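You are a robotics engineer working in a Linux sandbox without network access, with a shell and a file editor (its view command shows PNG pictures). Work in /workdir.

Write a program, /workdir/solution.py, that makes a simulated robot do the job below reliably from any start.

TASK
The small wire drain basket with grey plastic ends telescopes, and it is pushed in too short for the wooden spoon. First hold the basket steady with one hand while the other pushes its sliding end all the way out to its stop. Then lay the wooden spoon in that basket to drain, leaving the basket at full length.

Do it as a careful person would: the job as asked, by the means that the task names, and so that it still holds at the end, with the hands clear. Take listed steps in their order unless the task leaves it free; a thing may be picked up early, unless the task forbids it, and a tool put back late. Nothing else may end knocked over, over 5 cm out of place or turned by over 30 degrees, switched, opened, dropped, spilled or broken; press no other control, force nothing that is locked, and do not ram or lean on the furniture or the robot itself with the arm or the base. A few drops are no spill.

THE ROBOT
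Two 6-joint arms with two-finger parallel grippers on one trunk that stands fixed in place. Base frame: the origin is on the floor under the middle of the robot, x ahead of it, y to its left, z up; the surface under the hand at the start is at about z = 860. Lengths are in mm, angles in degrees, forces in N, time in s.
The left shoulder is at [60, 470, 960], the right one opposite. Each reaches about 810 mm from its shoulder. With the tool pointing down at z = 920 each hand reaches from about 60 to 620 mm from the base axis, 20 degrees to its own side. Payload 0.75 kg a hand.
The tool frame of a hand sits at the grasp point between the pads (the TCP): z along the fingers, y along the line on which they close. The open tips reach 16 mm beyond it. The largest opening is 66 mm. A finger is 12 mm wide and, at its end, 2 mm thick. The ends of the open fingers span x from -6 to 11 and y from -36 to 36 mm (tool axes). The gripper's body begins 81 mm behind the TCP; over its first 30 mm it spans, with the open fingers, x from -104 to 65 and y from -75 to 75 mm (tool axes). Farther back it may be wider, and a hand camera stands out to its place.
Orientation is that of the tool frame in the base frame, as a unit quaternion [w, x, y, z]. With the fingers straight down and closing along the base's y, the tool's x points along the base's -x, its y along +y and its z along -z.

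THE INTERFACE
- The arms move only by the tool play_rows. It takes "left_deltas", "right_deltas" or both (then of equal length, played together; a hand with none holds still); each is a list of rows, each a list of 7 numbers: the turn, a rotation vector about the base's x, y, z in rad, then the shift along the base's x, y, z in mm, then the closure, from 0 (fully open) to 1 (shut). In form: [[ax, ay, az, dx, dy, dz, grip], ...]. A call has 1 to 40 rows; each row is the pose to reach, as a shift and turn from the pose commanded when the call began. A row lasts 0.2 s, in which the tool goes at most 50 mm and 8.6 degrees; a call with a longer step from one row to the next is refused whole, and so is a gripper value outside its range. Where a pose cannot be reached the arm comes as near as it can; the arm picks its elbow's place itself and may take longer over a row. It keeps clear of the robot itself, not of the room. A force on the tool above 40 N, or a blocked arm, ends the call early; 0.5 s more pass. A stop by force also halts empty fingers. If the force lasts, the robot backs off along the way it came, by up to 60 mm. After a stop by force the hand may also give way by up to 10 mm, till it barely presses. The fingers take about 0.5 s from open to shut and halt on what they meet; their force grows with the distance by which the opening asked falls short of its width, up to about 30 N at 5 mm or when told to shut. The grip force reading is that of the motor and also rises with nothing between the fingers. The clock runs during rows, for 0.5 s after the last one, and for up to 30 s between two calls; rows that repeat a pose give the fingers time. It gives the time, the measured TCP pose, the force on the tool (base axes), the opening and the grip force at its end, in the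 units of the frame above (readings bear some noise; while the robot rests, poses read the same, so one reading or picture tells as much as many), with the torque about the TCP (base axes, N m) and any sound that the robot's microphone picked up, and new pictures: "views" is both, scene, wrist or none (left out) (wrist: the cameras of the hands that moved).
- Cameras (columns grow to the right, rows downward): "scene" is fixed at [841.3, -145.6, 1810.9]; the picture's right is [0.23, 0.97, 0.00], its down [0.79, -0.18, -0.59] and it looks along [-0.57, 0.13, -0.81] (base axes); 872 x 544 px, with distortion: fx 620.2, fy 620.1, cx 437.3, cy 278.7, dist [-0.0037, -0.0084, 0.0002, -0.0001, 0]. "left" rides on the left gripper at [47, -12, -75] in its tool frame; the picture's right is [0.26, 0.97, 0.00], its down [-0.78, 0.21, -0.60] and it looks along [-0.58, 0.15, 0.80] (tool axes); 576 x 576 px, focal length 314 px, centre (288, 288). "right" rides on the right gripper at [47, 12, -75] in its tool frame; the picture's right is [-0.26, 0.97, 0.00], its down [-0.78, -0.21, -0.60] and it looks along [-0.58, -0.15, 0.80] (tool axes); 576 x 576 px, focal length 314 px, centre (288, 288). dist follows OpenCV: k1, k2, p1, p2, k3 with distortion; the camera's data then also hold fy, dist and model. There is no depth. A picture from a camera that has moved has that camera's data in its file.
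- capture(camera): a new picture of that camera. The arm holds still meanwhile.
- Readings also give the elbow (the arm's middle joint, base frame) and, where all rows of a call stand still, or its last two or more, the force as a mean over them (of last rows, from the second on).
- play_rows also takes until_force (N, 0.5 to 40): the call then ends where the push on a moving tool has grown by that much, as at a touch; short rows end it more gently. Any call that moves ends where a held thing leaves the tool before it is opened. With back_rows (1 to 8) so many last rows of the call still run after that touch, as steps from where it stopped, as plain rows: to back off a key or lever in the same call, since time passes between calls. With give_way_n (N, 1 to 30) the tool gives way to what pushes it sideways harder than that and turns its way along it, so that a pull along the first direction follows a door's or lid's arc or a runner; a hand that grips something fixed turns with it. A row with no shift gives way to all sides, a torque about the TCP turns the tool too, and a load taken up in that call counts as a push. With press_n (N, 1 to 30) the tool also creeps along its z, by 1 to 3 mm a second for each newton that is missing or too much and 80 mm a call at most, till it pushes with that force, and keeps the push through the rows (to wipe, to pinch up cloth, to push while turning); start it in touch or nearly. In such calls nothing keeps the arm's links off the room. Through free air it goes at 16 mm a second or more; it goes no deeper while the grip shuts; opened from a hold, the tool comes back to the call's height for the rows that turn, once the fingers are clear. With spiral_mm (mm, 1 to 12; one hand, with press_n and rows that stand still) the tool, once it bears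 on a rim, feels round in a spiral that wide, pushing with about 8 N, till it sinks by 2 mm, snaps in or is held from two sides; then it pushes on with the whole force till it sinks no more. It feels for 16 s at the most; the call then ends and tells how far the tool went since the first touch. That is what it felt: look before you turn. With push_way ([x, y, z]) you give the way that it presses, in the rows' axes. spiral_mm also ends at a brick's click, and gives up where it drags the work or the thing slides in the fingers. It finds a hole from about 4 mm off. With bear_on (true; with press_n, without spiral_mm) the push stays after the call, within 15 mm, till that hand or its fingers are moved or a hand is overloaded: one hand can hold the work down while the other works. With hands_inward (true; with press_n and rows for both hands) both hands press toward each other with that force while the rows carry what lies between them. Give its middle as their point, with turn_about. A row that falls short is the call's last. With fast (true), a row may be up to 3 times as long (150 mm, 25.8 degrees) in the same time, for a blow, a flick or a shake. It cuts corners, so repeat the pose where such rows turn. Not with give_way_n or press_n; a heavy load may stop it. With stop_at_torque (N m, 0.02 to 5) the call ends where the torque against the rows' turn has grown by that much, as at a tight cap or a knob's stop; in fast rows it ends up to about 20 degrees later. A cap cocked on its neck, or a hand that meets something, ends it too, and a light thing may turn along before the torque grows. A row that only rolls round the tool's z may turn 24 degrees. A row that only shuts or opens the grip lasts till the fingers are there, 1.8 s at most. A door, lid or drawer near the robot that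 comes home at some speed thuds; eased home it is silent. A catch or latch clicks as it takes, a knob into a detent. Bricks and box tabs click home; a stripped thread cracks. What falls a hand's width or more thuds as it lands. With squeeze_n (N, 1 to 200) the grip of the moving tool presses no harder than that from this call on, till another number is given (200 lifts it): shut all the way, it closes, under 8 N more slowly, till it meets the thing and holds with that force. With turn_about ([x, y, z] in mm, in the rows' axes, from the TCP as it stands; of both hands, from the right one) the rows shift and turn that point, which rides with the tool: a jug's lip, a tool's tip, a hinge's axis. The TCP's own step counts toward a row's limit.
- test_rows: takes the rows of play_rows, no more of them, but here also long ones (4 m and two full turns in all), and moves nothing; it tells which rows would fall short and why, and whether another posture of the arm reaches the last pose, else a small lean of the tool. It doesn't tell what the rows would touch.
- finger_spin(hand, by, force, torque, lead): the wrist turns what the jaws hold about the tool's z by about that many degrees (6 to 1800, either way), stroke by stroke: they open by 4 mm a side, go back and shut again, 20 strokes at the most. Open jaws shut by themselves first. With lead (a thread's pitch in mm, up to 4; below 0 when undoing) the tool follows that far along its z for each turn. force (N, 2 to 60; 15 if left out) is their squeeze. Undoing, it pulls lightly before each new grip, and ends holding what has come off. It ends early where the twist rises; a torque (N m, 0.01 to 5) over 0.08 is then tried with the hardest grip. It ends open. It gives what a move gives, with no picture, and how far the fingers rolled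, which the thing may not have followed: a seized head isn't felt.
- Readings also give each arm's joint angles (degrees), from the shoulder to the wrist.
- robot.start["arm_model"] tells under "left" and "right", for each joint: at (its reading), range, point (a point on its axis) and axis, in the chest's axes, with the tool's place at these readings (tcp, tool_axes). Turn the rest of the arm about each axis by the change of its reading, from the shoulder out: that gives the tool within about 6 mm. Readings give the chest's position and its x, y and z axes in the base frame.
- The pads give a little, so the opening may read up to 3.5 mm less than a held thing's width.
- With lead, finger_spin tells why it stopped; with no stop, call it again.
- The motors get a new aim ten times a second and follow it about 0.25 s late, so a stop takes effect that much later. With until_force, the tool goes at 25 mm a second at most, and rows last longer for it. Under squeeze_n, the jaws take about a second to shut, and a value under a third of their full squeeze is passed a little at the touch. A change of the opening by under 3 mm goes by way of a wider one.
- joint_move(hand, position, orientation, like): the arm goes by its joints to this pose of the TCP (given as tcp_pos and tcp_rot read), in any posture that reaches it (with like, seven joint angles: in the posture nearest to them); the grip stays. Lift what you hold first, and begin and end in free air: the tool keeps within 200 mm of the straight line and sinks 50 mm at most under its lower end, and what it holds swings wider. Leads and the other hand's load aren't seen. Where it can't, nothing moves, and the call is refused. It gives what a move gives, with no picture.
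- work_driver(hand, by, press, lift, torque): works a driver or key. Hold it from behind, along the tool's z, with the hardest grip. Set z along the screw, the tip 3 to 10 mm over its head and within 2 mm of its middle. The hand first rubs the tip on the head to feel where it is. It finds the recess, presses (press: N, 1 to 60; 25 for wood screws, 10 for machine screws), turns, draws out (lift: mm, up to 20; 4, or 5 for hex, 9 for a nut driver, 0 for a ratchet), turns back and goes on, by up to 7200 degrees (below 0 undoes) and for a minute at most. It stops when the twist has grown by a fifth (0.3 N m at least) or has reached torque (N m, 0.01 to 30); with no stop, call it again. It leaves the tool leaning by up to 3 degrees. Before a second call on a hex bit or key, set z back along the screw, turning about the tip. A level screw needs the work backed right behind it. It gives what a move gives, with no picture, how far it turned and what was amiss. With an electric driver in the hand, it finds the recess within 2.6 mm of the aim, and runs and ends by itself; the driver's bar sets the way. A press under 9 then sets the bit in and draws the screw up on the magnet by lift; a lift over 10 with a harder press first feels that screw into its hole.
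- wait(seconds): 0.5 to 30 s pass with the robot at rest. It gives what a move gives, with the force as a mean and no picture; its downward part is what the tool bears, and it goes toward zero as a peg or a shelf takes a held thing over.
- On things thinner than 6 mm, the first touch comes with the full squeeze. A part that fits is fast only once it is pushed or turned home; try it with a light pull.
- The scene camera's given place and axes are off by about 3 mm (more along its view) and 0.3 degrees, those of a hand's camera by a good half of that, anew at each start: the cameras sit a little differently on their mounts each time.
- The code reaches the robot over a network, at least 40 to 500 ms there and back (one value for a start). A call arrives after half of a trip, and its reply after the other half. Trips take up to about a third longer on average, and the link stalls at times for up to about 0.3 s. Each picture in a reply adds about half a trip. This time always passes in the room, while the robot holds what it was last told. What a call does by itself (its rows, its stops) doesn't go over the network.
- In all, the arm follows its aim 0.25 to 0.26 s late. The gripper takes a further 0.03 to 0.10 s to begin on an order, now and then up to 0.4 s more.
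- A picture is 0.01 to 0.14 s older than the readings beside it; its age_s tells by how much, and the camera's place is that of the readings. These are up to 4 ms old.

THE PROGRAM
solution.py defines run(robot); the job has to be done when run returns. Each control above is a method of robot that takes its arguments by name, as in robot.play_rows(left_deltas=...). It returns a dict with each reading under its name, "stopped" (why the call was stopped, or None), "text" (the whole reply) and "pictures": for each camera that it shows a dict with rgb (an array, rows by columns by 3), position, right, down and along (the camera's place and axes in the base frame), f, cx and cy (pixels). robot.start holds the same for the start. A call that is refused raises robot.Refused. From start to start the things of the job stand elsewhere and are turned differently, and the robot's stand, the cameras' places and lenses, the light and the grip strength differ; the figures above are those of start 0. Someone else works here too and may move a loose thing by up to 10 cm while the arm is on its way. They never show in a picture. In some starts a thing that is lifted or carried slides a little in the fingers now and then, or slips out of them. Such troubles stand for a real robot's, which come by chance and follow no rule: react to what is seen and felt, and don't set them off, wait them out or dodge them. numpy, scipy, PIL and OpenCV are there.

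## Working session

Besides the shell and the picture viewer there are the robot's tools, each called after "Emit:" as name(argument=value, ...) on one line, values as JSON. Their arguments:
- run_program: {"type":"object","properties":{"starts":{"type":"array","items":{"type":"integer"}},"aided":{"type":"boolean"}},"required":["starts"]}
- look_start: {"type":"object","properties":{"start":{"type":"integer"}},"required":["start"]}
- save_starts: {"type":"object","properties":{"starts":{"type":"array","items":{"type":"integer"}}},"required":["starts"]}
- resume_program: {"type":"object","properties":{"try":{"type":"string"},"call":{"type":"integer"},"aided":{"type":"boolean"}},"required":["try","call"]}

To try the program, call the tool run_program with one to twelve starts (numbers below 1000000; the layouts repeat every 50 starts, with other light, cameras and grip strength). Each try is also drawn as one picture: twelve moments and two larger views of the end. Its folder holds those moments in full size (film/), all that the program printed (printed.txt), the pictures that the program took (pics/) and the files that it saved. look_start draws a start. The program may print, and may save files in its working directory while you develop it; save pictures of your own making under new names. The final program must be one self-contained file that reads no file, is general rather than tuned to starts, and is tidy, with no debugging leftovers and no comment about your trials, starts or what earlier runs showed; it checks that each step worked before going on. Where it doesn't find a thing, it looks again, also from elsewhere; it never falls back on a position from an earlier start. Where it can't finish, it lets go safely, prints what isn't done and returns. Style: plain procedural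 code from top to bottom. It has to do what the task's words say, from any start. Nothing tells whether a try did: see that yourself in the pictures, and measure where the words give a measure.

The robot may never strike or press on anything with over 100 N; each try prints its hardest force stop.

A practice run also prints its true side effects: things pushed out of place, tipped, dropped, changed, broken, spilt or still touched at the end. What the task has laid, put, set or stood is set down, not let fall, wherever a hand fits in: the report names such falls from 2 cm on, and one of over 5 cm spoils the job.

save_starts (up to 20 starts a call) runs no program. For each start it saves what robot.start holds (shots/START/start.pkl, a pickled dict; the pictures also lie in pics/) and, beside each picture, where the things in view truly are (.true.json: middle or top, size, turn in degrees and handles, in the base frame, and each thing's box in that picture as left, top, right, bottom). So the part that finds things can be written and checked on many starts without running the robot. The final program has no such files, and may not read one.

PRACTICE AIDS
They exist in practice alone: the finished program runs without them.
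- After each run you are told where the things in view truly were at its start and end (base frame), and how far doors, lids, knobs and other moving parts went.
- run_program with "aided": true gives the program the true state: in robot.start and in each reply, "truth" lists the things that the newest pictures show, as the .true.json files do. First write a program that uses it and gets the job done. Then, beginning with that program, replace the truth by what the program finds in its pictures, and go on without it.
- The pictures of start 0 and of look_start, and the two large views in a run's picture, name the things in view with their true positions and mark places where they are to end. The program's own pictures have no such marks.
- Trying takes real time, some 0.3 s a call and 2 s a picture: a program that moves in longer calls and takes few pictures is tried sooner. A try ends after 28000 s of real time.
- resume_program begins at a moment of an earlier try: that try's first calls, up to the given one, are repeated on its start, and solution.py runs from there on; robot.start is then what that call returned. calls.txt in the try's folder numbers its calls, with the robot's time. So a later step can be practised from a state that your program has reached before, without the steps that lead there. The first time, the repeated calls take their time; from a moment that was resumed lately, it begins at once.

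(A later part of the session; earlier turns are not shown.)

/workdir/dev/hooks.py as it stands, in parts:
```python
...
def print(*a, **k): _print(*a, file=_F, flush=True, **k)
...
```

```bash
cd /workdir; for s in 208 202; do echo == $s; grep -vE "^\s+\[[0-9]+\]|touch|  again" runs/029_start$s/debug.txt | cut -c1-220; done
```

```text
== 208
find_basket [494.3 225.4 13.3 -0.1 0.0 0.0 0.0] 0.89  | B491,225,13,-0 S296,-61,869,-99,0
displaced 0.00 1 
find_spoon [303.7 -58.9 -98.7 0.0 0.0 0.0 0.0] 0.93 
locate h basket_shape [494.6 235.2 13.3 0.0 -10.4 -1.3 1.2] 0.79 
room -31.30 
room then 33.32 0.56 
extend right 8.10 26 [-24.0 0.0 12.0] 
locate h basket_shape [497.5 221.0 12.4 0.0 -4.0 1.6 2.2] 0.82 
locate h basket_shape [494.9 207.6 13.4 0.0 7.2 6.6 5.6] 0.07  | B416,287,1,0 S296,-61,869,-99,0
find_basket [419.2 285.2 1.3 0.5 0.0 0.0 0.0] 0.80 
displaced 0.00 2 
find_spoon [303.8 -58.8 -98.7 0.0 0.0 0.0 0.0] 0.93 
locate h basket_shape [418.2 288.7 1.7 0.5 -4.9 0.7 0.7] 0.90 
room 13.60 
room then 24.13 0.68 
extend left 9.09 sh [-24.0 -24.0 6.0] 
locate h basket_shape [418.3 293.3 1.4 0.5 -4.2 2.1 -0.7] 0.91 
locate h basket_shape [418.9 293.1 1.3 0.5 -3.5 1.9 -0.7] 0.88 
locate h basket_shape [419.1 292.4 1.3 0.5 -3.4 2.0 -0.6] 0.84 
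held 31.10  | B414,287,1,0 S296,-61,869,-99,0
find_basket [394.3 263.3 7.9 0.7 0.0 0.0 0.0] 0.87  | B391,265,8,0 S296,-61,869,-99,0
displaced 0.66 2 
find_spoon [303.8 -58.8 -98.7 0.0 0.0 0.0 0.0] 0.93 
locate h basket_shape [395.5 265.8 7.9 0.7 -7.8 1.2 1.6] 0.82 
room 24.70 
room then 24.70 0.66 
extend right 4.33 0 [0.0 0.0 0.0] 
locate h basket_shape [398.0 260.2 6.7 0.7 -4.1 1.6 2.5] 0.90 
locate h basket_shape [397.0 262.9 6.8 0.7 -2.0 1.0 2.3] 0.88 
locate h basket_shape [396.0 263.8 6.7 0.7 -0.6 0.5 2.2] 0.86 
held 30.80  | B390,264,7,0 S296,-61,869,-99,0
locate h basket_shape [385.9 269.6 7.3 0.7 -6.9 1.4 -2.6] 0.88 
locate h basket_shape [390.0 265.2 8.0 0.7 -5.5 2.2 -1.9] 0.90  | B390,264,7,-0 S296,-61,869,-99,0
  push -10.59 5.81 6.31  | B397,262,7,96 S296,-61,869,-99,0
  push -4.54 6.05 6.41  | B397,262,7,102 S296,-61,869,-99,0
  push 1.53 6.07 6.60  | B397,262,7,108 S296,-61,869,-99,0
  push 3.72 2.19 8.51  | B399,261,7,110 S296,-61,869,-99,0
  backed 8.51 
find_basket [401.8 259.9 7.2 109.9 0.0 0.0 0.0] 0.85  | B398,261,7,110 S296,-61,869,-99,0
displaced 0.61 2 
locate h basket_shape [402.0 265.9 7.7 109.4 -5.1 1.1 1.0] 0.85 
find_spoon [303.8 -58.9 -98.7 0.0 0.0 0.0 0.0] 0.93 
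move left 0.66 True [-23.3 0.0 17.1] [0.2 0.0 -1.0] 50.00 [97.5 0.0 11.0] 
locate h spoon_shape [302.2 -53.8 -99.1 0.0 -3.3 1.5 -0.3] 0.96 
locate h spoon_shape [301.9 -55.2 -99.2 0.0 -2.7 1.9 -0.3] 0.96 
locate h spoon_shape [301.2 -56.0 -99.4 0.0 -3.3 1.9 -0.7] 0.96 
gripped 15.90  | B398,261,7,110 S295,-60,870,-99,0
lifted 15.90  | B398,261,7,110 S339,-44,920,-99,0
locate h basket_shape [398.6 262.2 7.2 110.0 -5.1 2.0 -0.7] 0.84  | B398,261,7,110 S502,265,975,7,5
locate h basket_shape [400.4 256.0 8.3 110.0 -5.4 5.3 -1.8] 0.71  | B398,261,7,110 S499,268,915,7,4
released True  | B398,261,7,110 S500,265,877,8,2
find_basket [401.7 259.9 7.2 110.1 0.0 0.0 0.0] 0.80 
displaced 0.62 2 
find_spoon [500.4 280.9 5.9 0.0 0.0 0.0 0.0] 0.91 
Done.
== 202
find_basket [424.2 69.8 1.6 -0.2 0.0 0.0 0.0] 0.67  | B421,67,2,-0 S295,-188,869,-90,0
displaced 0.00 1 
find_spoon [299.6 -188.3 -90.4 0.0 0.0 0.0 0.0] 0.63 
find_spoon [302.6 -178.1 -90.5 0.0 1.5 0.5 0.6] 0.98 
locate h basket_shape [418.8 83.9 -3.8 0.0 -1.4 5.1 -2.6] 0.90 
room -42.40 
room then 13.85 0.60 
extend right 7.68 26 [0.0 12.0 18.0] 
locate h basket_shape [418.0 69.5 0.9 0.0 -0.7 2.2 -0.2] 0.92 
locate h basket_shape [429.6 125.2 -11.9 0.0 -2.4 3.3 -0.2] 0.93  | B432,133,-12,-0 S295,-188,869,-90,0
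find_basket [437.6 143.5 -14.5 0.1 0.0 0.0 0.0] 0.75  | B433,139,-14,-0 S295,-188,869,-90,0
displaced 0.00 2 
find_spoon [299.8 -186.9 -90.5 0.0 0.0 0.0 0.0] 0.91 
locate h basket_shape [431.3 154.5 -19.4 0.1 0.1 6.4 -2.6] 0.91 
room -34.40 
room then 24.99 0.80 
extend right 8.31 26 [-35.0 0.0 24.0] 
locate h basket_shape [428.9 140.5 -13.9 0.1 -3.8 2.6 0.4] 0.79 
locate h basket_shape [429.6 140.3 -14.0 0.1 -2.8 2.7 0.5] 0.71 
locate h basket_shape [430.2 140.4 -14.0 0.1 -1.8 3.0 0.7] 0.71 
held 30.10 
locate h basket_shape [391.8 143.6 2.7 0.1 -0.2 6.0 -1.1] 0.90  | B395,135,8,0 S295,-188,869,-90,0
locate h basket_shape [394.4 147.4 2.7 0.1 -0.1 5.8 -0.9] 0.83  | B394,135,8,0 S295,-188,869,-90,0
  push -7.59 6.24 3.52  | B397,134,8,100 S295,-188,869,-90,0
  push -2.07 5.52 3.52  | B397,134,8,106 S295,-188,869,-90,0
  push 1.61 3.68 4.69  | B398,133,8,110 S295,-188,869,-90,0
  push 2.46 0.85 7.53  | B402,134,7,110 S295,-188,869,-90,0
  backed 2.06  | B396,136,8,110 S295,-188,869,-90,0
find_basket [397.9 139.0 7.5 109.0 0.0 0.0 0.0] 0.70  | B394,137,8,110 S295,-188,869,-90,0
displaced 0.81 2 
locate h basket_shape [393.2 151.3 0.9 109.5 -1.0 3.2 -2.0] 0.92 
find_spoon [299.8 -186.5 -90.6 0.0 0.0 0.0 0.0] 0.91 
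move right 6.77 False [-20.0 0.0 16.0] [0.0 0.0 -1.0] 50.00 [342.6 -120.0 860.0] 
locate h spoon_shape [297.6 -180.0 -90.9 0.0 1.3 0.1 0.1] 0.98 
locate h spoon_shape [297.3 -181.9 -91.0 0.0 1.2 0.4 0.4] 0.97 
locate h spoon_shape [297.1 -182.9 -91.2 0.0 1.1 0.4 0.3] 0.97 
gripped 16.50  | B394,137,8,110 S297,-188,869,-90,0
lifted 0.00  | B394,137,8,110 S324,-186,869,-91,0
released False 
find_basket [397.9 139.0 7.5 108.9 0.0 0.0 0.0] 0.70 
displaced 0.81 2 
find_spoon [328.4 -185.3 -91.3 0.0 0.0 0.0 0.0] 0.90 
move right 6.76 False [-20.0 0.0 16.0] [0.0 0.0 -1.0] 50.00 [342.6 -120.0 860.0] 
locate h spoon_shape [323.6 -179.6 -91.7 0.0 -1.2 1.6 -0.1] 0.99 
locate h spoon_shape [323.4 -180.5 -91.9 0.0 -1.3 1.7 -0.1] 0.98 
locate h spoon_shape [323.1 -181.6 -92.0 0.0 -1.6 1.8 0.1] 0.97 
gripped 16.20  | B394,137,8,110 S321,-187,869,-91,0
lifted 16.20  | B394,137,8,110 S349,-188,919,-91,1
released True  | B394,137,8,110 S341,-127,869,-74,0
find_basket [397.8 138.9 7.5 109.1 0.0 0.0 0.0] 0.69 
displaced 0.81 2 
find_spoon [345.4 -124.9 -74.6 0.0 0.0 0.0 0.0] 0.78 
move left 2.98 True [-26.5 0.0 17.5] [0.4 0.0 -0.9] 50.00 [97.5 0.0 11.0] 
locate h spoon_shape [342.1 -123.0 -81.8 0.0 2.4 1.3 -0.2] 0.97 
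locate h spoon_shape [342.9 -122.3 -82.0 0.0 2.9 1.1 0.1] 0.98 
locate h spoon_shape [342.9 -122.4 -82.0 0.0 3.2 1.1 0.0] 0.96 
gripped 16.10  | B394,137,8,110 S340,-127,870,-74,1
lifted 16.10  | B394,137,8,110 S339,-128,918,-74,1
locate h basket_shape [393.9 147.8 1.3 110.0 -0.9 3.9 0.5] 0.75  | B394,137,8,110 S497,147,968,14,10
locate h basket_shape [394.0 143.5 2.2 110.0 -3.1 5.5 -2.1] 0.67  | B394,137,8,110 S495,146,913,8,8
released True  | B394,137,8,110 S494,144,877,8,2
find_basket [397.6 138.7 7.4 109.2 0.0 0.0 0.0] 0.62 
displaced 0.81 2 
find_spoon [489.3 140.9 9.1 0.0 0.0 0.0 0.0] 0.63 
find_spoon [496.5 160.9 0.7 0.0 4.5 0.8 -1.6] 0.95 
Done.
```

```bash
cd /workdir && for s in 224 327; do echo == $s; grep -vE "^\s+\[[0-9]+\]|touch|  again" runs/029_start$s/debug.txt | cut -c1-220; done
```

```text
== 224
find_basket [377.8 223.6 -28.0 0.8 0.0 0.0 0.0] 0.91  | B378,224,-28,-0 S274,-185,869,-74,0
displaced 0.00 1 
find_spoon [275.8 -186.7 -74.9 0.0 0.0 0.0 0.0] 0.96 
locate h basket_shape [381.4 223.2 -27.4 0.8 -12.2 0.5 2.3] 0.93 
room -30.40 
room then 16.31 0.83 
extend left 11.76 sh [-12.0 24.0 24.0] 
locate h basket_shape [381.5 229.5 -27.6 0.8 -8.1 0.7 1.8] 0.91 
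locate h basket_shape [364.8 224.3 -30.3 0.8 -41.8 -0.5 -6.4] 0.00  | B341,281,-32,0 S274,-185,869,-74,0
find_basket [340.9 280.8 -31.9 0.8 0.0 0.0 0.0] 0.91 
displaced 0.00 2 
find_spoon [275.7 -186.7 -74.9 0.0 0.0 0.0 0.0] 0.96 
locate h basket_shape [344.3 283.3 -31.3 0.8 -12.6 0.8 2.0] 0.95 
room 29.60 
room then 19.70 0.80 
extend left 6.55 66.00 [-12.0 -12.0 -24.0] 
locate h basket_shape [344.1 286.2 -30.9 0.8 -9.3 1.1 1.2] 0.91 
locate h basket_shape [345.4 287.0 -30.9 0.8 -8.6 0.5 1.6] 0.86 
locate h basket_shape [345.2 286.3 -30.8 0.8 -8.5 0.4 1.6] 0.83 
held 30.60  | B342,281,-32,-0 S274,-185,869,-74,0
locate h basket_shape [316.9 275.4 -51.3 0.8 -5.3 0.2 -1.3] 0.91  | B332,272,-55,-0 S274,-185,869,-74,0
locate h basket_shape [318.8 274.8 -51.5 0.8 -0.2 -1.0 -1.0] 0.88 
  push -4.74 5.20 0.56  | B333,273,-54,101 S274,-185,869,-74,0
  push 0.42 5.16 0.64  | B333,273,-54,106 S274,-185,869,-74,0
  push 4.26 3.84 0.70  | B333,273,-54,110 S274,-185,869,-74,0
  push 4.42 0.16 0.84 
  push 4.30 -0.12 1.30  | B333,272,-54,110 S274,-185,869,-74,0
  backed 1.94  | B334,271,-54,110 S274,-185,869,-74,0
find_basket [329.3 269.5 -55.9 109.2 0.0 0.0 0.0] 0.89  | B330,271,-56,110 S274,-185,869,-74,0
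displaced 0.80 2 
locate h basket_shape [334.1 274.8 -55.3 109.3 -5.7 1.1 1.7] 0.93 
find_spoon [275.8 -186.8 -74.9 0.0 0.0 0.0 0.0] 0.96 
move right 3.21 False [-20.0 0.0 16.0] [0.0 0.0 -1.0] 50.00 [266.2 -90.0 860.0] 
locate h spoon_shape [278.0 -176.3 -71.3 0.0 0.7 -0.4 -0.4] 0.99 
locate h spoon_shape [278.4 -176.9 -71.2 0.0 -0.2 -0.2 -0.0] 0.98 
locate h spoon_shape [277.9 -178.1 -71.2 0.0 -0.4 -0.3 0.0] 0.96 
gripped 16.20  | B330,271,-56,110 S275,-185,869,-75,0
lifted 16.20  | B330,271,-56,110 S302,-186,917,-75,1
released True 
find_basket [329.3 269.3 -55.9 109.2 0.0 0.0 0.0] 0.89 
displaced 0.80 2 
find_spoon [265.8 -97.3 -93.8 0.0 0.0 0.0 0.0] 0.96 
move left 0.78 True [-23.3 0.0 17.1] [0.2 0.0 -1.0] 50.00 [97.5 0.0 11.0] 
locate h spoon_shape [270.8 -88.8 -93.5 0.0 -5.5 1.4 -0.2] 0.96 
locate h spoon_shape [272.2 -89.6 -93.3 0.0 -5.7 1.7 0.1] 0.96 
locate h spoon_shape [272.8 -90.1 -93.4 0.0 -5.9 1.6 -0.0] 0.94 
gripped 16.20  | B330,271,-56,110 S264,-94,870,-93,0
lifted 0.20  | B330,271,-56,110 S273,-83,869,-93,0
released False 
find_basket [329.3 269.4 -55.9 109.1 0.0 0.0 0.0] 0.89 
displaced 0.80 2 
find_spoon [274.5 -86.2 -93.8 0.0 0.0 0.0 0.0] 0.96 
move left 0.74 True [-23.3 0.0 17.1] [0.2 0.0 -1.0] 50.00 [97.5 0.0 11.0] 
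locate h spoon_shape [279.7 -78.0 -93.3 0.0 -3.8 2.0 0.1] 0.97 
locate h spoon_shape [280.8 -78.2 -93.1 0.0 -5.0 1.7 0.3] 0.96 
locate h spoon_shape [281.4 -79.3 -93.2 0.0 -6.1 1.7 0.3] 0.95 
gripped 16.20  | B330,271,-56,110 S271,-83,869,-93,0
lifted 16.20  | B330,271,-56,110 S289,-66,917,-93,1
locate h basket_shape [329.5 272.1 -54.7 110.0 -9.0 0.2 0.5] 0.86  | B330,271,-56,110 S380,180,982,-57,1
locate h basket_shape [329.2 269.5 -54.2 110.0 -9.9 0.6 -0.7] 0.75  | B330,271,-56,110 S382,184,919,-56,1
released True  | B330,271,-56,110 S381,183,877,-56,2
find_basket [329.3 269.4 -55.9 109.1 0.0 0.0 0.0] 0.85 
displaced 0.80 2 
find_spoon [377.6 175.5 -53.7 0.0 0.0 0.0 0.0] 0.96 
Done.
== 327
find_basket [456.3 115.9 8.3 0.2 0.0 0.0 0.0] 0.88  | B453,118,8,-0 S297,-238,869,-83,0
displaced 0.00 1 
find_spoon [304.5 -237.5 -83.1 0.0 0.0 0.0 0.0] 0.94 
locate h basket_shape [448.3 116.1 8.3 0.2 1.3 3.2 -2.1] 0.90 
room -54.40 
room then 31.36 0.61 
extend right 5.21 26 [-24.0 0.0 18.0] 
locate h basket_shape [447.0 123.9 11.2 0.2 -5.1 -1.9 -3.6] 0.92 
locate h basket_shape [447.4 124.9 11.6 0.2 -5.1 -1.8 -3.6] 0.90 
locate h basket_shape [447.8 124.6 11.7 0.2 -5.4 -1.6 -3.8] 0.88 
held 31.60 
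locate h basket_shape [425.9 116.5 23.3 0.2 -0.9 1.5 -2.0] 0.90  | B429,116,25,-0 S297,-238,869,-83,0
locate h basket_shape [426.1 116.3 23.0 0.2 -0.3 1.2 -1.6] 0.86 
  push -6.65 6.65 2.92  | B432,116,25,102 S297,-238,869,-83,0
  push -0.34 6.31 3.09  | B432,116,25,108 S297,-238,869,-83,0
  push 1.80 2.14 4.33  | B434,115,25,110 S297,-238,869,-83,0
  push 1.57 -0.23 5.46  | B436,114,25,110 S297,-238,869,-83,0
  backed 2.94  | B430,118,26,110 S297,-238,869,-83,0
find_basket [432.2 114.3 25.8 109.1 0.0 0.0 0.0] 0.87  | B428,117,26,110 S297,-238,869,-83,0
displaced 0.60 1 
locate h basket_shape [428.2 119.5 24.9 109.3 -3.8 1.9 -2.1] 0.92 
find_spoon [304.5 -237.5 -83.1 0.0 0.0 0.0 0.0] 0.94 
move right 6.03 False [-20.0 0.0 16.0] [0.0 0.0 -1.0] 50.00 [333.1 -90.0 860.0] 
locate h spoon_shape [307.6 -241.0 -79.6 0.0 -0.4 -1.5 -0.3] 0.98 
locate h spoon_shape [306.6 -240.7 -79.3 0.0 0.1 -1.2 -0.2] 0.97 
locate h spoon_shape [304.9 -240.5 -79.0 0.0 -0.8 -0.7 -0.1] 0.97 
gripped 16.20  | B428,117,26,110 S296,-239,870,-83,1
lifted 16.20  | B428,117,26,110 S341,-240,920,-82,1
released True  | B428,117,26,110 S327,-94,869,-64,0
find_basket [432.3 114.3 25.8 109.1 0.0 0.0 0.0] 0.87 
displaced 0.60 1 
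find_spoon [333.3 -92.0 -64.3 0.0 0.0 0.0 0.0] 0.96 
move left 3.13 True [-24.8 -3.3 21.0] [0.3 0.2 -0.9] 46.25 [97.5 24.0 11.0] 
locate h spoon_shape [335.9 -94.6 -66.1 0.0 -1.1 0.7 -0.2] 0.99  | B510,120,31,110 S327,-94,869,-64,0
locate h spoon_shape [334.5 -94.5 -66.2 0.0 -0.9 1.0 0.2] 0.99 
locate h spoon_shape [332.8 -94.3 -66.5 0.0 -2.0 1.0 -0.2] 0.98 
gripped 16.90  | B510,120,31,110 S328,-94,870,-63,2
lifted 16.30  | B510,120,31,110 S327,-92,916,-62,6
locate h basket_shape [395.8 153.3 43.8 110.0 -202.2 -19.9 -24.6] 0.00  | B510,120,31,110 S511,181,975,37,6
released False  | B510,120,31,110 S332,-98,869,-62,0
find_basket [513.3 116.9 31.2 109.0 0.0 0.0 0.0] 0.81 
displaced 0.00 2 
find_spoon [338.1 -95.4 -62.0 0.0 0.0 0.0 0.0] 0.96 
move left 3.99 True [-24.8 3.3 21.0] [0.3 -0.2 -0.9] 50.00 [85.5 0.0 11.0] 
locate h spoon_shape [336.3 -96.0 -63.2 0.0 -6.6 1.4 -1.3] 0.98 
locate h spoon_shape [336.5 -96.5 -63.5 0.0 -7.2 1.2 -1.1] 0.97 
locate h spoon_shape [336.1 -96.0 -63.8 0.0 -6.7 0.9 -0.5] 0.98 
gripped 16.30  | B510,120,31,110 S331,-99,870,-64,4
      TEXT heard: thud
lifted 0.00  | B510,120,31,110 S329,-84,870,-75,0
released False  | B510,120,31,110 S328,-84,869,-75,0
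find_basket [513.3 116.9 31.2 109.1 0.0 0.0 0.0] 0.81 
displaced 0.00 2 
find_spoon [335.1 -82.8 -74.8 0.0 0.0 0.0 0.0] 0.96 
move left 3.29 True [-24.9 0.0 17.4] [0.3 0.0 -1.0] 50.00 [85.5 0.0 11.0] 
locate h spoon_shape [337.9 -83.8 -76.1 0.0 -5.4 0.7 -0.2] 0.98 
locate h spoon_shape [335.9 -83.4 -76.7 0.0 -5.1 1.2 0.2] 0.99 
locate h spoon_shape [333.7 -83.0 -76.9 0.0 -5.5 1.1 0.1] 0.98 
gripped 16.10  | B510,120,31,110 S329,-84,869,-75,0
lifted 0.00  | B510,120,31,110 S331,-74,869,-75,0
released False 
find_basket [513.4 116.9 31.2 109.0 0.0 0.0 0.0] 0.81 
displaced 0.00 2 
find_spoon [337.8 -73.1 -75.0 0.0 0.0 0.0 0.0] 0.97 
move left 3.45 True [-24.9 0.0 17.4] [0.3 0.0 -1.0] 50.00 [85.5 0.0 11.0] 
locate h spoon_shape [340.2 -73.8 -76.7 0.0 -5.8 1.2 0.1] 0.98 
locate h spoon_shape [338.0 -73.7 -76.9 0.0 -4.8 1.4 0.2] 0.99 
locate h spoon_shape [336.9 -73.7 -77.2 0.0 -5.0 1.0 0.4] 0.98 
gripped 16.00  | B510,120,31,110 S334,-73,870,-76,3
lifted 0.20  | B510,120,31,110 S330,-68,869,-76,0
released False 
find_basket [513.3 116.9 31.2 109.0 0.0 0.0 0.0] 0.81 
displaced 0.00 2 
find_spoon [336.8 -67.2 -75.6 0.0 0.0 0.0 0.0] 0.97 
move left 3.66 True [-24.9 0.0 17.4] [0.3 0.0 -1.0] 50.00 [85.5 0.0 11.0] 
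locate h spoon_shape [339.0 -67.8 -77.2 0.0 -5.9 1.0 0.3] 0.98 
locate h spoon_shape [336.5 -67.8 -77.7 0.0 -5.0 1.3 0.3] 0.99 
locate h spoon_shape [335.3 -67.8 -77.8 0.0 -5.2 1.1 0.5] 0.98 
gripped 16.10  | B510,120,31,110 S333,-68,869,-76,0
lifted 0.00  | B510,120,31,110 S328,-62,869,-77,0
released False 
find_basket [513.3 116.9 31.2 109.1 0.0 0.0 0.0] 0.81 
displaced 0.00 2 
find_spoon [334.8 -61.2 -76.6 0.0 0.0 0.0 0.0] 0.96 
move left 3.86 True [-24.9 0.0 17.4] [0.3 0.0 -1.0] 50.00 [85.5 0.0 11.0] 
locate h spoon_shape [335.8 -61.1 -78.2 0.0 -6.5 1.5 -0.2] 0.97 
locate h spoon_shape [334.2 -61.3 -78.6 0.0 -4.7 1.3 0.1] 0.99 
locate h spoon_shape [333.7 -61.4 -78.8 0.0 -5.1 1.1 0.4] 0.98 
gripped 15.90  | B510,120,31,110 S329,-62,870,-77,1
lifted 15.90  | B510,120,31,110 S342,-62,918,-77,2
locate h basket_shape [509.9 117.4 30.1 110.0 -4.4 3.0 -2.8] 0.83  | B510,120,31,110 S590,161,972,20,12
locate h basket_shape [513.2 114.1 30.8 110.0 -3.3 4.6 -2.1] 0.62  | B510,120,31,110 S588,161,919,19,8
released True  | B510,120,31,110 S589,163,877,19,1
find_basket [513.4 116.9 31.2 108.9 0.0 0.0 0.0] 0.75 
displaced 0.00 2 
find_spoon [586.5 166.9 18.9 0.0 0.0 0.0 0.0] 0.84 
Done.
```

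```bash
cd /workdir && ls runs/029_start326; cat runs/029_start326/printed.txt | head; for s in 326; do echo == $s; grep -vE "^\s+\[[0-9]+\]|touch|  again" runs/029_start$s/debug.txt | cut -c1-220 | head -40; done
```

```text
calls.txt
debug.txt
film
film.png
log.pkl
notes.pkl
pics
printed.txt
solution.py
== 326
find_basket [470.0 105.9 127.5 0.4 0.0 0.0 0.0] 0.82  | B476,100,128,-0 S333,-238,869,-102,0
displaced 0.00 1 
find_spoon [333.1 -232.0 -101.6 0.0 0.0 0.0 0.0] 0.93 
locate h basket_shape [477.7 104.2 128.9 0.4 -7.2 0.7 -1.9] 0.96 
room 113.97 
room then 113.97 0.00 
extend right 1.84 0 [0.0 0.0 0.0] 
locate h basket_shape [481.2 98.2 124.4 0.4 2.4 4.1 1.8] 0.92 
locate h basket_shape [476.7 104.1 126.2 0.4 -19.6 9.8 -1.1] 0.26  | B508,149,139,-0 S333,-238,869,-102,0
find_basket [502.3 154.0 138.8 -0.6 0.0 0.0 0.0] 0.82 
displaced 0.00 2 
find_spoon [333.0 -232.2 -101.6 0.0 0.0 0.0 0.0] 0.93 
locate h basket_shape [512.6 157.2 139.9 0.0 -4.9 -0.1 -0.9] 0.95 
room 84.70 
room then 84.70 0.00 
extend right 4.83 0 [0.0 0.0 0.0] 
locate h basket_shape [528.0 136.8 134.9 0.0 2.0 4.4 2.3] 0.87 
locate h basket_shape [526.7 140.9 134.8 0.0 0.4 4.3 2.5] 0.85 
locate h basket_shape [522.9 141.7 134.7 0.0 1.9 4.1 2.3] 0.81 
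held 32.50  | B509,148,139,-1 S333,-238,869,-102,0
locate h basket_shape [509.9 152.0 140.3 0.0 -2.2 0.5 -1.5] 0.85  | B510,149,139,-1 S333,-238,869,-102,0
locate h basket_shape [508.7 149.0 139.9 0.0 -3.2 1.5 -1.9] 0.83 
  push -13.68 5.99 8.93  | B503,155,140,99 S333,-238,869,-102,0
  push -8.15 5.53 9.08  | B503,155,140,105 S333,-238,869,-102,0
  push -3.40 4.75 9.08  | B503,155,140,110 S333,-238,869,-102,0
  push -3.11 0.29 11.77  | B501,156,140,110 S333,-238,869,-102,0
  backed 5.34  | B506,152,139,110 S333,-238,869,-102,0
find_basket [500.4 156.5 139.5 110.3 0.0 0.0 0.0] 0.75 
displaced 0.06 2 
locate h basket_shape [504.5 154.2 140.8 109.6 -4.4 0.7 -1.7] 0.93 
find_spoon [333.0 -232.1 -101.6 0.0 0.0 0.0 0.0] 0.93 
move right 3.84 False [-20.0 0.0 16.0] [0.0 0.0 -1.0] 50.00 [342.5 -60.0 860.0] 
locate h spoon_shape [329.5 -230.4 -105.9 0.0 3.8 0.9 -0.0] 1.00 
locate h spoon_shape [329.8 -232.0 -106.2 0.0 4.0 1.0 -0.0] 0.99 
locate h spoon_shape [330.8 -233.6 -106.5 0.0 3.9 1.4 -0.1] 0.98 
gripped 16.50  | B506,152,139,110 S331,-239,869,-101,0
lifted 16.20  | B506,152,139,110 S358,-245,911,-102,1
released True  | B506,152,139,110 S344,-70,869,-86,0
find_basket [500.3 156.6 139.4 110.5 0.0 0.0 0.0] 0.74 
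displaced 0.06 2 
```

```bash
cd /workdir && for d in runs/0[12]*; do if [ -f $d/debug.txt ]; then n=$(grep -E "^displaced" $d/debug.txt | tail -1); echo "$d $n"; fi; done | grep -E " [23] *$| [23]  "; for s in 208 202 224; do echo == $s; grep -vE "^\s+\[[0-9]+\]|touch|  again" runs/027_start$s/debug.txt | cut -c1-220 | grep -E "\|" | head -12; done
```

```text
runs/022_start108 displaced 0.59 2 
runs/022_start39 displaced 0.12 2 
runs/023_start158 displaced 0.67 2 
runs/023_start53 displaced 0.11 2 
runs/027_start202 displaced 0.61 2 
runs/027_start219 displaced 0.73 2 
runs/028_start251 displaced 0.42 2 
runs/028_start253 displaced 0.39 2 
runs/028_start270 displaced 0.01 2 
runs/028_start278 displaced 0.11 2 
runs/028_start283 displaced 0.00 2 
runs/029_start202 displaced 0.81 2 
runs/029_start208 displaced 0.62 2 
runs/029_start224 displaced 0.80 2 
runs/029_start326 displaced 0.06 2 
runs/029_start327 displaced 0.00 2 
== 208
find_basket [494.3 225.4 13.3 -0.1 0.0 0.0 0.0] 0.89  | B491,225,13,-0 S296,-61,869,-99,0
locate h basket_shape [474.4 227.4 25.0 0.0 -2.8 0.9 -0.3] 0.85  | B470,222,24,0 S296,-61,869,-99,0
locate h basket_shape [474.5 225.9 24.7 0.0 -2.2 1.0 -0.0] 0.74  | B470,223,24,0 S296,-61,869,-99,0
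  push -4.35 5.95 0.78  | B471,223,25,110 S296,-61,869,-99,0
  push -3.99 0.36 2.37  | B473,222,24,110 S296,-61,869,-99,0
  backed 3.10  | B475,221,24,110 S296,-61,869,-99,0
find_basket [477.5 222.1 24.6 109.8 0.0 0.0 0.0] 0.81  | B473,222,24,110 S296,-61,869,-99,0
gripped 16.10  | B473,222,24,110 S294,-60,870,-99,1
lifted 0.00  | B473,222,24,110 S324,-52,882,-99,6
released False  | B473,222,24,110 S323,-51,869,-98,0
gripped 15.90  | B473,222,24,110 S321,-51,870,-98,0
lifted 15.90  | B473,222,24,110 S321,-49,918,-98,1
== 202
find_basket [424.3 69.8 1.6 -0.3 0.0 0.0 0.0] 0.67  | B421,67,2,-0 S295,-188,869,-90,0
locate h basket_shape [418.8 83.6 0.8 0.0 15.5 -3.4 2.6] 0.13  | B478,109,-5,-0 S295,-188,869,-90,0
held 32.90  | B476,109,-5,-0 S295,-188,869,-90,0
locate h basket_shape [398.9 85.9 14.3 0.0 0.1 5.4 -0.8] 0.88  | B404,75,20,-0 S295,-188,869,-90,0
  push -6.37 6.70 2.93  | B406,75,20,101 S295,-188,869,-90,0
  push -1.03 5.34 3.32  | B406,75,20,107 S295,-188,869,-90,0
  push 2.29 3.32 4.84  | B408,74,20,110 S295,-188,869,-90,0
  push 2.41 0.12 6.61  | B410,73,20,110 S295,-188,869,-90,0
  backed 3.12  | B406,76,20,110 S295,-188,869,-90,0
find_basket [406.7 78.3 20.0 109.2 0.0 0.0 0.0] 0.73  | B403,76,20,110 S295,-188,869,-90,0
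gripped 16.60  | B403,76,20,110 S294,-187,870,-85,5
lifted 16.40  | B403,76,20,110 S295,-173,920,-85,5
== 224
find_basket [377.8 223.6 -28.0 0.8 0.0 0.0 0.0] 0.91  | B378,224,-28,-0 S274,-185,869,-74,0
held 30.70  | B378,223,-28,-0 S274,-185,869,-74,0
find_basket [366.2 238.2 -6.6 0.0 0.0 0.0 0.0] 0.85  | B367,240,-7,-0 S274,-185,869,-74,0
held 30.90  | B366,240,-7,-1 S274,-185,869,-74,0
locate h basket_shape [370.6 254.5 -2.9 0.0 -8.4 0.7 1.2] 0.88  | B366,248,-5,-1 S274,-185,869,-74,0
  push -11.12 5.50 7.28  | B374,246,-5,97 S274,-185,869,-74,0
  push -5.81 5.31 7.58  | B374,246,-5,102 S274,-185,869,-74,0
  push -0.74 5.07 7.99  | B374,246,-5,108 S274,-185,869,-74,0
  push 1.71 2.45 11.12  | B377,245,-5,110 S274,-185,869,-74,0
  backed 7.48  | B374,246,-5,110 S274,-185,869,-74,0
find_basket [372.0 245.2 -4.7 110.3 0.0 0.0 0.0] 0.82  | B373,247,-5,110 S274,-185,869,-74,0
gripped 16.10  | B373,247,-5,110 S275,-185,870,-75,0
```

```bash
cd /workdir && cat > dev/x_moves.py <<'EOF'
import re,glob,sys
import numpy as np
for d in sorted(glob.glob('runs/0*')):
    try: L=open(d+'/debug.txt').read().split('\n')
    except: continue
    B=[]
    for l in L:
        m=re.search(r'\| B(-?\d+),(-?\d+),(-?\d+),(-?\d+) S(-?\d+),(-?\d+),(-?\d+),(-?\d+)',l)
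        if m: B.append((np.array(list(map(float,m.groups()))),l[:14]))
    if not B: continue
    ev=[]
    for (a,_),(b,l) in zip(B,B[1:]):
        if np.hypot(*(a-b)[:2])>48: ev.append(f"B{a[:4].astype(int).tolist()}->{b[:4].astype(int).tolist()} @{l}")
    a,b=B[0][0],B[-1][0]
    def top(p,u): return p[:2]+u*np.array([np.cos(np.radians(p[2])),np.sin(np.radians(p[2]))])
    if ev or np.hypot(*(a-b)[:2])>44: print(d[5:],a[:3].astype(int),b[:4].astype(int),[int(round(np.linalg.norm(top(a,u)-top(b,u)))) for u in (0,42.5,99)],ev)
EOF
python3 dev/x_moves.py; cat runs/029_start326/calls.txt | head -5; tail -3 runs/029_start326/calls.txt
```

```text
008_start15 [511  55 176] [ 547  119 -175    0] [73, 68, 60] ['B[511, 55, 176, 0]->[517, 112, -172, 0] @locate left ba']
008_start26 [476 100 128] [426  64 115 110] [62, 52, 39] ['B[476, 100, 128, 0]->[427, 56, 115, 0] @locate right b']
014_start19 [411  96 -32] [334  76 -25 110] [80, 76, 72] ['B[411, 96, -32, 0]->[334, 82, -24, 0] @locate right b']
015_start15 [511  55 176] [ 525  131 -169  110] [77, 67, 53] ['B[511, 55, 176, 0]->[521, 133, -168, 0] @locate left ba']
015_start23 [ 442   27 -131] [ 460   78 -130  110] [54, 54, 53] ['B[446, 30, -131, 0]->[464, 81, -128, 0] @locate left ba']
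015_start5 [ 506  232 -106] [ 494  134 -110  110] [99, 98, 98] ['B[506, 232, -106, 0]->[502, 134, -110, 0] @locate left ba']
015_start8 [491 225  13] [426 241   7 110] [67, 65, 63] ['B[491, 225, 13, 0]->[409, 247, 8, 0] @locate right b']
016_start10 [ 441  130 -105] [ 434   56 -108  110] [74, 74, 74] ['B[441, 130, -105, 0]->[439, 61, -107, 0] @locate left ba']
016_start12 [489 176  84] [484 175 103 110] [5, 19, 38] ['B[489, 176, 84, 0]->[550, 179, 97, 0] @locate right b', 'B[550, 180, 97, 0]->[499, 173, 100, 0] @locate left ba']
016_start13 [488  25  88] [462  47  81 110] [34, 30, 25] ['B[488, 25, 88, 0]->[459, 77, 84, 0] @locate right b']
016_start7 [500 -94  98] [ 469 -143   92  110] [58, 55, 52] ['B[500, -94, 98, 0]->[471, -142, 92, 0] @locate right b']
017_start10 [ 441  130 -105] [ 458   35 -112  110] [97, 94, 91] ['B[441, 130, -105, 0]->[463, 42, -112, 0] @locate left ba']
017_start29 [494 147  20] [433 206   5 110] [85, 76, 65] ['B[494, 147, 20, 0]->[423, 211, 7, 0] @locate right b']
020_start0 [451 157 104] [371 205  95 110] [93, 88, 82] ['B[448, 161, 104, 110]->[376, 205, 93, 110] @find_basket [3']
020_start34 [449 144 -90] [379 200 -85 110] [90, 87, 83] ['B[449, 144, -90, 0]->[401, 206, -84, 0] @locate h baske']
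020_start4 [465 144 -79] [397 221 -76 110] [103, 102, 100] ['B[465, 144, -79, 0]->[410, 222, -74, 0] @locate h baske']
021_start69 [411  96 -32] [397 132 -54 108] [39, 35, 41] ['B[411, 96, -32, 0]->[485, 138, -48, 0] @locate h baske', 'B[485, 138, -48, 0]->[417, 113, -51, 0] @locate h baske']
021_start74 [378 224 -28] [323 206 -22 110] [58, 55, 51] []
021_start86 [510 117 -90] [534 202 -94 110] [88, 88, 87] ['B[510, 117, -90, 0]->[538, 205, -93, 0] @locate h baske']
022_start108 [491 225  13] [391 195  15 110] [104, 104, 104] ['B[491, 225, 13, 0]->[421, 194, 14, 0] @locate h baske']
022_start112 [489 176  84] [477 166 101 110] [16, 27, 43] ['B[489, 176, 84, 0]->[538, 165, 95, 0] @locate h baske']
022_start39 [390 210 -78] [333 491 -77 110] [287, 287, 287] ['B[390, 207, -78, 110]->[341, 495, -76, 110] @locate h baske']
023_start158 [491 225  13] [471 198  24 110] [34, 30, 28] ['B[491, 225, 13, 0]->[533, 273, 6, 0] @locate h baske', 'B[532, 273, 6, 0]->[463, 201, 26, 0] @find_basket [4']
023_start208 [491 225  13] [489 246  21 110] [21, 27, 35] ['B[473, 223, 24, 110]->[626, 246, 42, 102] @released False', 'B[627, 246, 42, 101]->[479, 261, 15, 101] @find_basket [4']
023_start53 [ 439  174 -175] [486 128 178 110] [66, 62, 58] ['B[439, 174, -175, 0]->[483, 133, 178, 0] @locate h baske']
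027_start169 [411  96 -32] [365  92  -6 110] [46, 42, 49] []
027_start202 [421  67   2] [403  76  20 110] [20, 30, 46] ['B[421, 67, 2, 0]->[478, 109, -5, 0] @locate h baske', 'B[476, 109, -5, 0]->[404, 75, 20, 0] @locate h baske']
027_start219 [411  96 -32] [400  96 -10 110] [11, 16, 35] ['B[411, 96, -32, 0]->[471, 113, -40, 0] @locate h baske', 'B[470, 113, -40, 0]->[393, 108, -17, 0] @find_basket [3']
028_start251 [522  82 -92] [ 512  157 -107  110] [76, 80, 87] ['B[522, 82, -92, 0]->[547, 140, -95, 0] @locate h baske']
028_start253 [ 439  174 -175] [ 517  200 -164  110] [82, 81, 82] ['B[439, 174, -175, 0]->[530, 212, -172, 0] @locate h baske']
028_start270 [489  90 102] [515  44 104 110] [53, 52, 52] ['B[485, 96, 102, 110]->[515, 43, 104, 110] @locate h spoon']
028_start278 [447   5 -76] [450 -54 -75 110] [59, 59, 59] ['B[447, 5, -76, 0]->[448, -49, -75, 0] @locate h baske']
028_start283 [454 230 -91] [421 162 -98 110] [76, 78, 81] ['B[433, 215, -90, 110]->[421, 162, -98, 110] @  touch [0.2 0']
029_start202 [421  67   2] [394 137   8 110] [75, 79, 85] ['B[421, 67, 2, 0]->[432, 133, -12, 0] @locate h baske']
029_start208 [491 225  13] [398 261   7 110] [100, 97, 95] ['B[491, 225, 13, 0]->[416, 287, 1, 0] @locate h baske']
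029_start224 [378 224 -28] [330 271 -56 110] [67, 69, 81] ['B[378, 224, -28, 0]->[341, 281, -32, 0] @locate h baske']
029_start319 [411  96 -32] [366  91  -8 110] [45, 41, 46] []
029_start326 [476 100 128] [506 152 139 110] [60, 52, 42] ['B[476, 100, 128, 0]->[508, 149, 139, 0] @locate h baske']
029_start327 [453 118   8] [510 120  31 110] [57, 54, 59] ['B[428, 117, 26, 110]->[510, 120, 31, 110] @locate h spoon']
1 3.4 s play_rows
2 4.5 s play_rows
3 5.9 s play_rows
4 7.0 s play_rows
5 7.2 s capture
144 364.9 s capture
145 368.5 s play_rows
146 369.4 s play_rows
```

View /workdir/runs/029_start327/film.png

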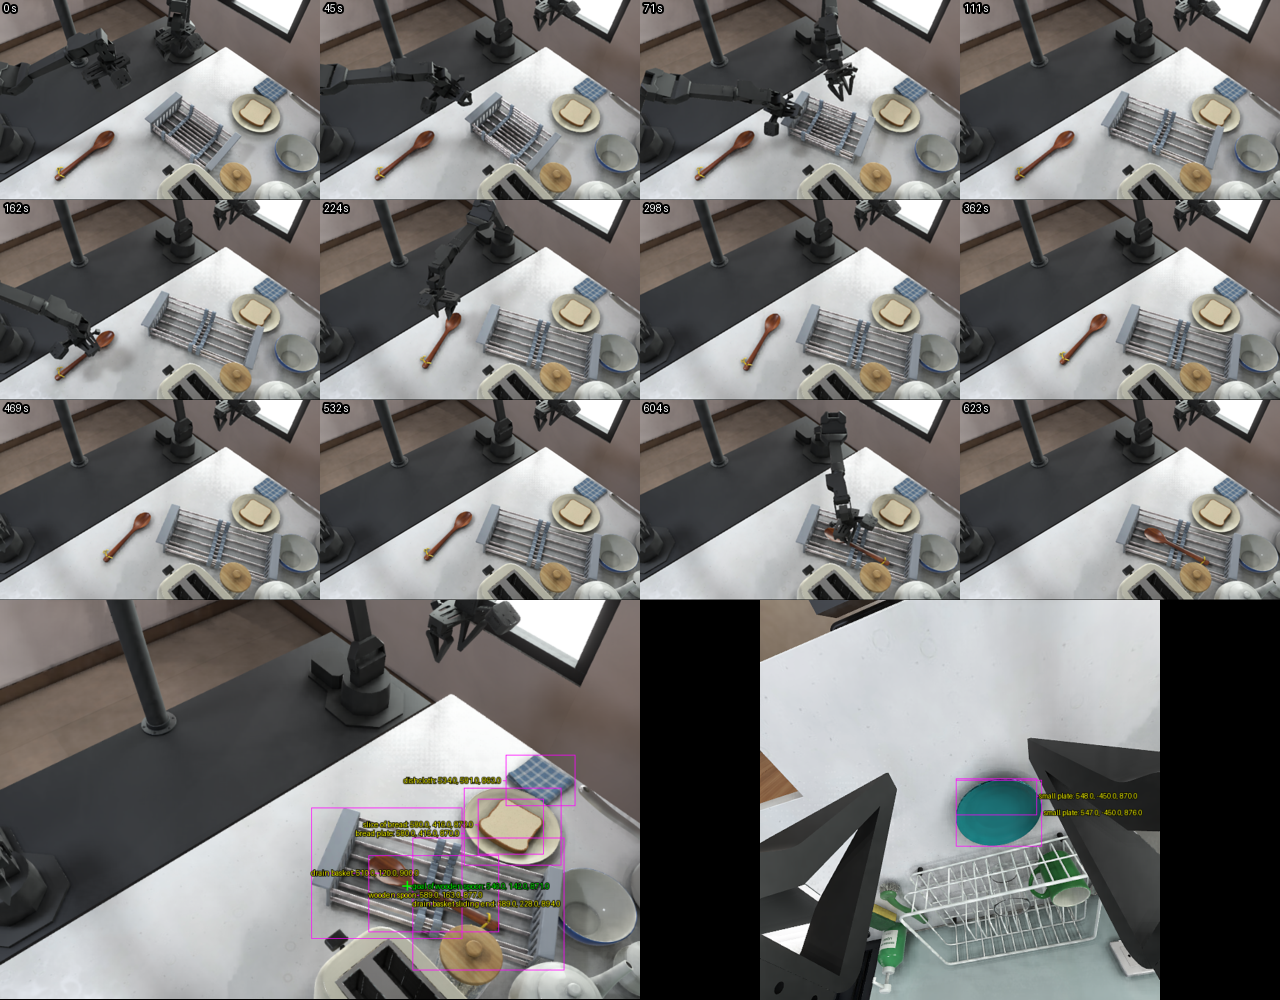

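```bash
cd /workdir && grep -nE "^\s+\[[0-9]+\]|\| B" runs/029_start208/debug.txt | cut -c1-170 | sed -n 8,50p; cp -r src src_029; printf 'def run(robot):\n    robot.wait(seconds=1)\n' > solution.py
```

```text
10:  [10] t=29.0 l n=28 d=[-348  164    1] pos=[302.5, 469.3, 1129.4] F=[12 -1  8] w=65.9  
11:  [11] t=29.9 l n=1 d=[-2  1  0] pos=[299.5, 469.5, 1130.1] F=[13  0  8] w=65.9  
16:  [12] t=53.8 r n=26 d=[122 567 -73] pos=[367.5, 25.8, 1047.6] F=[ -8 -12  -2] w=66.0  
17:  [13] t=54.8 r n=1 d=[-1 -1 -6] pos=[368.5, 26.8, 1047.2] F=[1 2 6] w=66.0  
19:  [15] t=59.6 r n=3 d=[ 19  51 -46] pos=[386.1, 74.3, 994.5] F=[ -9 -13  -1] w=66.0  
20:  [16] t=60.6 r n=1 d=[0 1 1] pos=[386.9, 76.8, 995.1] F=[-10 -15  -1] w=66.0  
21:locate h basket_shape [494.9 207.6 13.4 0.0 7.2 6.6 5.6] 0.07  | B416,287,1,0 S296,-61,869,-99,0
23:  [18] t=80.3 r n=2 d=[0 0 0] pos=[386.8, 79.0, 995.4] F=[-3 -5  0] w=66.0  
24:  [19] t=87.5 r n=32 d=[-143 -620  127] pos=[248.3, -540.5, 1130.5] F=[10 -2  6] w=66.0  
25:  [20] t=88.6 r n=2 d=[ 3  3 -3] pos=[247.7, -538.5, 1129.0] F=[ 2 -2  3] w=66.0  
29:  [23] t=101.9 l n=22 d=[ 284 -182   -2] pos=[577.2, 289.5, 1123.5] F=[-21   8 -10] w=65.9  
30:  [24] t=103.1 l n=2 d=[-8  4 20] pos=[576.5, 291.0, 1125.0] F=[-2  2 -9] w=65.9  
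31:  [26] t=108.5 l n=21 d=[-273  178  -17] pos=[301.9, 469.8, 1130.9] F=[11  0  8] w=65.9  
32:  [27] t=109.4 l n=1 d=[ 0  0 -1] pos=[300.2, 470.3, 1129.7] F=[11  0 10] w=65.9  
37:  [28] t=138.5 l n=18 d=[   5 -204  -90] pos=[301.8, 266.0, 1045.3] F=[ 1 -1  6] w=65.9  
38:  [29] t=139.7 l n=2 d=[-1  4  5] pos=[301.6, 267.5, 1040.3] F=[  8 -12   6] w=65.9  
40:  [31] t=144.7 l n=3 d=[  8  14 -55] pos=[307.5, 282.3, 995.6] F=[ 0 -2  7] w=65.9  
41:  [32] t=145.7 l n=1 d=[ 0  1 -4] pos=[307.9, 282.8, 990.1] F=[-2  1  3] w=65.9  
43:  [34] t=148.6 l n=1 d=[  4   4 -24] pos=[312.0, 287.9, 967.1] F=[ 0 -2  7] w=65.9  
44:  [35] t=149.5 l n=1 d=[-1 -2 -2] pos=[312.3, 287.5, 964.8] F=[ 2 -1  6] w=65.9  
46:  [37] t=153.5 l n=5 d=[  6   4 -37] pos=[316.3, 289.5, 928.2] F=[ 0 -3  6] w=65.9  
47:  [38] t=155.6 l n=2 d=[0 0 0] pos=[317.1, 290.8, 926.5] F=[-4  2  2] w=31.1 {'squeeze_n': 25} 
48:held 31.10  | B414,287,1,0 S296,-61,869,-99,0
49:  [39] t=158.6 l n=11 d=[-24 -38   3] pos=[294.9, 257.2, 927.0] F=[-5 12 -3] w=31.1  
50:  [40] t=160.8 l n=2 d=[0 0 0] pos=[294.8, 257.0, 926.8] F=[ 2 -2  1] w=66.0  
51:  [41] t=163.0 l n=7 d=[-11  -6  75] pos=[283.4, 250.1, 992.1] F=[ 0  1 -9] w=66.0  
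52:  [42] t=167.2 l n=17 d=[ 14 222 134] pos=[300.0, 469.2, 1130.3] F=[ 1 -1 -7] w=66.0  
53:  [43] t=168.3 l n=2 d=[ 3  1 -4] pos=[299.1, 470.3, 1131.5] F=[ -9  -1 -10] w=66.0  
54:find_basket [394.3 263.3 7.9 0.7 0.0 0.0 0.0] 0.87  | B391,265,8,0 S296,-61,869,-99,0
57:  [46] t=183.0 l n=26 d=[ 280 -149   -2] pos=[580.3, 323.9, 1124.0] F=[-19   6 -11] w=66.0  
58:  [47] t=184.1 l n=1 d=[-2 -1  0] pos=[579.0, 322.1, 1126.1] F=[-18   5 -11] w=66.0  
59:  [49] t=190.7 l n=27 d=[-282  149    1] pos=[302.3, 469.1, 1129.6] F=[12 -2  8] w=66.0  
60:  [50] t=191.7 l n=1 d=[-2  1  0] pos=[300.3, 471.0, 1130.2] F=[12 -2  8] w=66.0  
65:  [51] t=203.9 r n=28 d=[ 24 594 -72] pos=[271.6, 54.4, 1051.0] F=[ -5 -10  -2] w=66.0  
66:  [52] t=204.8 r n=1 d=[ 0  1 -4] pos=[271.3, 55.5, 1046.2] F=[ -5 -12  -2] w=66.0  
68:  [54] t=209.2 r n=3 d=[ 14  59 -50] pos=[285.6, 113.6, 994.0] F=[ -6 -13   0] w=66.0  
69:  [55] t=210.4 r n=2 d=[-1 -2 26] pos=[284.0, 115.7, 996.4] F=[ 3  4 -6] w=66.0  
71:  [57] t=214.5 r n=3 d=[  8  37 -50] pos=[291.8, 149.8, 970.1] F=[ -9 -16  -2] w=66.0  
72:  [58] t=215.4 r n=1 d=[1 2 2] pos=[292.8, 152.4, 971.8] F=[ -8 -17  -1] w=66.0  
74:  [60] t=220.1 r n=8 d=[  9  47 -38] pos=[302.1, 198.3, 932.0] F=[ -8 -22   1] w=66.0  
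75:  [61] t=222.2 r n=2 d=[0 0 0] pos=[301.5, 200.0, 932.5] F=[-3 -7  2] w=30.8 {'squeeze_n': 25} 
76:held 30.80  | B390,264,7,0 S296,-61,869,-99,0
77:  [62] t=226.6 l n=18 d=[ 170 -199  -99] pos=[465.5, 272.6, 1034.6] F=[ 3 -2  7] w=66.0  
```

Emit:
resume_program(try="029_start208", call=20)

```text
start 208: the program ran to its end; ended at 90 s after 1 calls; force stops 0; side effects: none; picture: runs/030_start208/film.png
truly, at the start (base frame, mm): drain basket middle [491.0, 225.0, 900.0], turned 13.0 degrees; drain basket sliding end middle [587.0, 247.0, 894.0], slid to -0.0 (shut 0.0, open 110.0); wooden spoon middle [296.0, -61.0, 869.0], turned -99.0 degrees; drain basket top [532.0, 234.0, 871.0], turned 13.0 degrees; small plate middle [597.0, -350.0, 876.0], turned -160.0 degrees; small plate middle [598.0, -350.0, 870.0], turned 180.0 degrees
truly, at the end (base frame, mm): drain basket middle [416.0, 287.0, 900.0], turned 1.0 degrees; drain basket sliding end middle [515.0, 288.0, 894.0], slid to 0.0 (shut 0.0, open 110.0); wooden spoon middle [296.0, -61.0, 869.0], turned -99.0 degrees; drain basket top [458.0, 288.0, 871.0], turned 1.0 degrees; slice of bread middle [630.0, 516.0, 873.0]; bread plate middle [630.0, 515.0, 870.0], turned 180.0 degrees; dishcloth middle [584.0, 681.0, 863.0]
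truly, parts that move: drain basket sliding end slides from 0 (shut) to 110 (open) mm: -0 at the start, -0 to -0 on the way, 0 at the end; toaster lever slides from 0 (shut) to 76 (open) mm: -0 at the start, -0 to -0 on the way, -0 at the end; toaster cancel button slides from 0 (shut) to 2 (open) mm: -0 at the start, -0 to -0 on the way, -0 at the end; toaster browning dial turns from 0 (shut) to 250 (open) degrees: 100 at the start, 100 to 100 on the way, 100 at the end; tea drawer slides from 0 (shut) to 420 (open) mm: 0 at the start, 0 to 0 on the way, 0 at the end
```

Emit:
resume_program(try="029_start208", call=43)

```text
start 208: the program ran to its end; ended at 170 s after 1 calls; force stops 0; side effects: drain basket was pushed out of place; picture: runs/031_start208/film.png
truly, at the start (base frame, mm): drain basket middle [491.0, 225.0, 900.0], turned 13.0 degrees; drain basket sliding end middle [587.0, 247.0, 894.0], slid to -0.0 (shut 0.0, open 110.0); wooden spoon middle [296.0, -61.0, 869.0], turned -99.0 degrees; drain basket top [532.0, 234.0, 871.0], turned 13.0 degrees; small plate middle [597.0, -350.0, 876.0], turned -160.0 degrees; small plate middle [598.0, -350.0, 870.0], turned 180.0 degrees
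truly, at the end (base frame, mm): drain basket middle [391.0, 265.0, 900.0], turned 8.0 degrees; drain basket sliding end middle [489.0, 278.0, 894.0], slid to 0.0 (shut 0.0, open 110.0); wooden spoon middle [296.0, -61.0, 869.0], turned -99.0 degrees; drain basket top [433.0, 270.0, 871.0], turned 8.0 degrees; slice of bread middle [630.0, 516.0, 873.0]; bread plate middle [630.0, 515.0, 870.0], turned 180.0 degrees; dishcloth middle [584.0, 681.0, 863.0]
truly, parts that move: drain basket sliding end slides from 0 (shut) to 110 (open) mm: -0 at the start, -0 to -0 on the way, 0 at the end; toaster cancel button slides from 0 (shut) to 2 (open) mm: -0 at the start, -0 to -0 on the way, -0 at the end; toaster lever slides from 0 (shut) to 76 (open) mm: -0 at the start, -0 to -0 on the way, -0 at the end; toaster browning dial turns from 0 (shut) to 250 (open) degrees: 100 at the start, 100 to 100 on the way, 100 at the end
```

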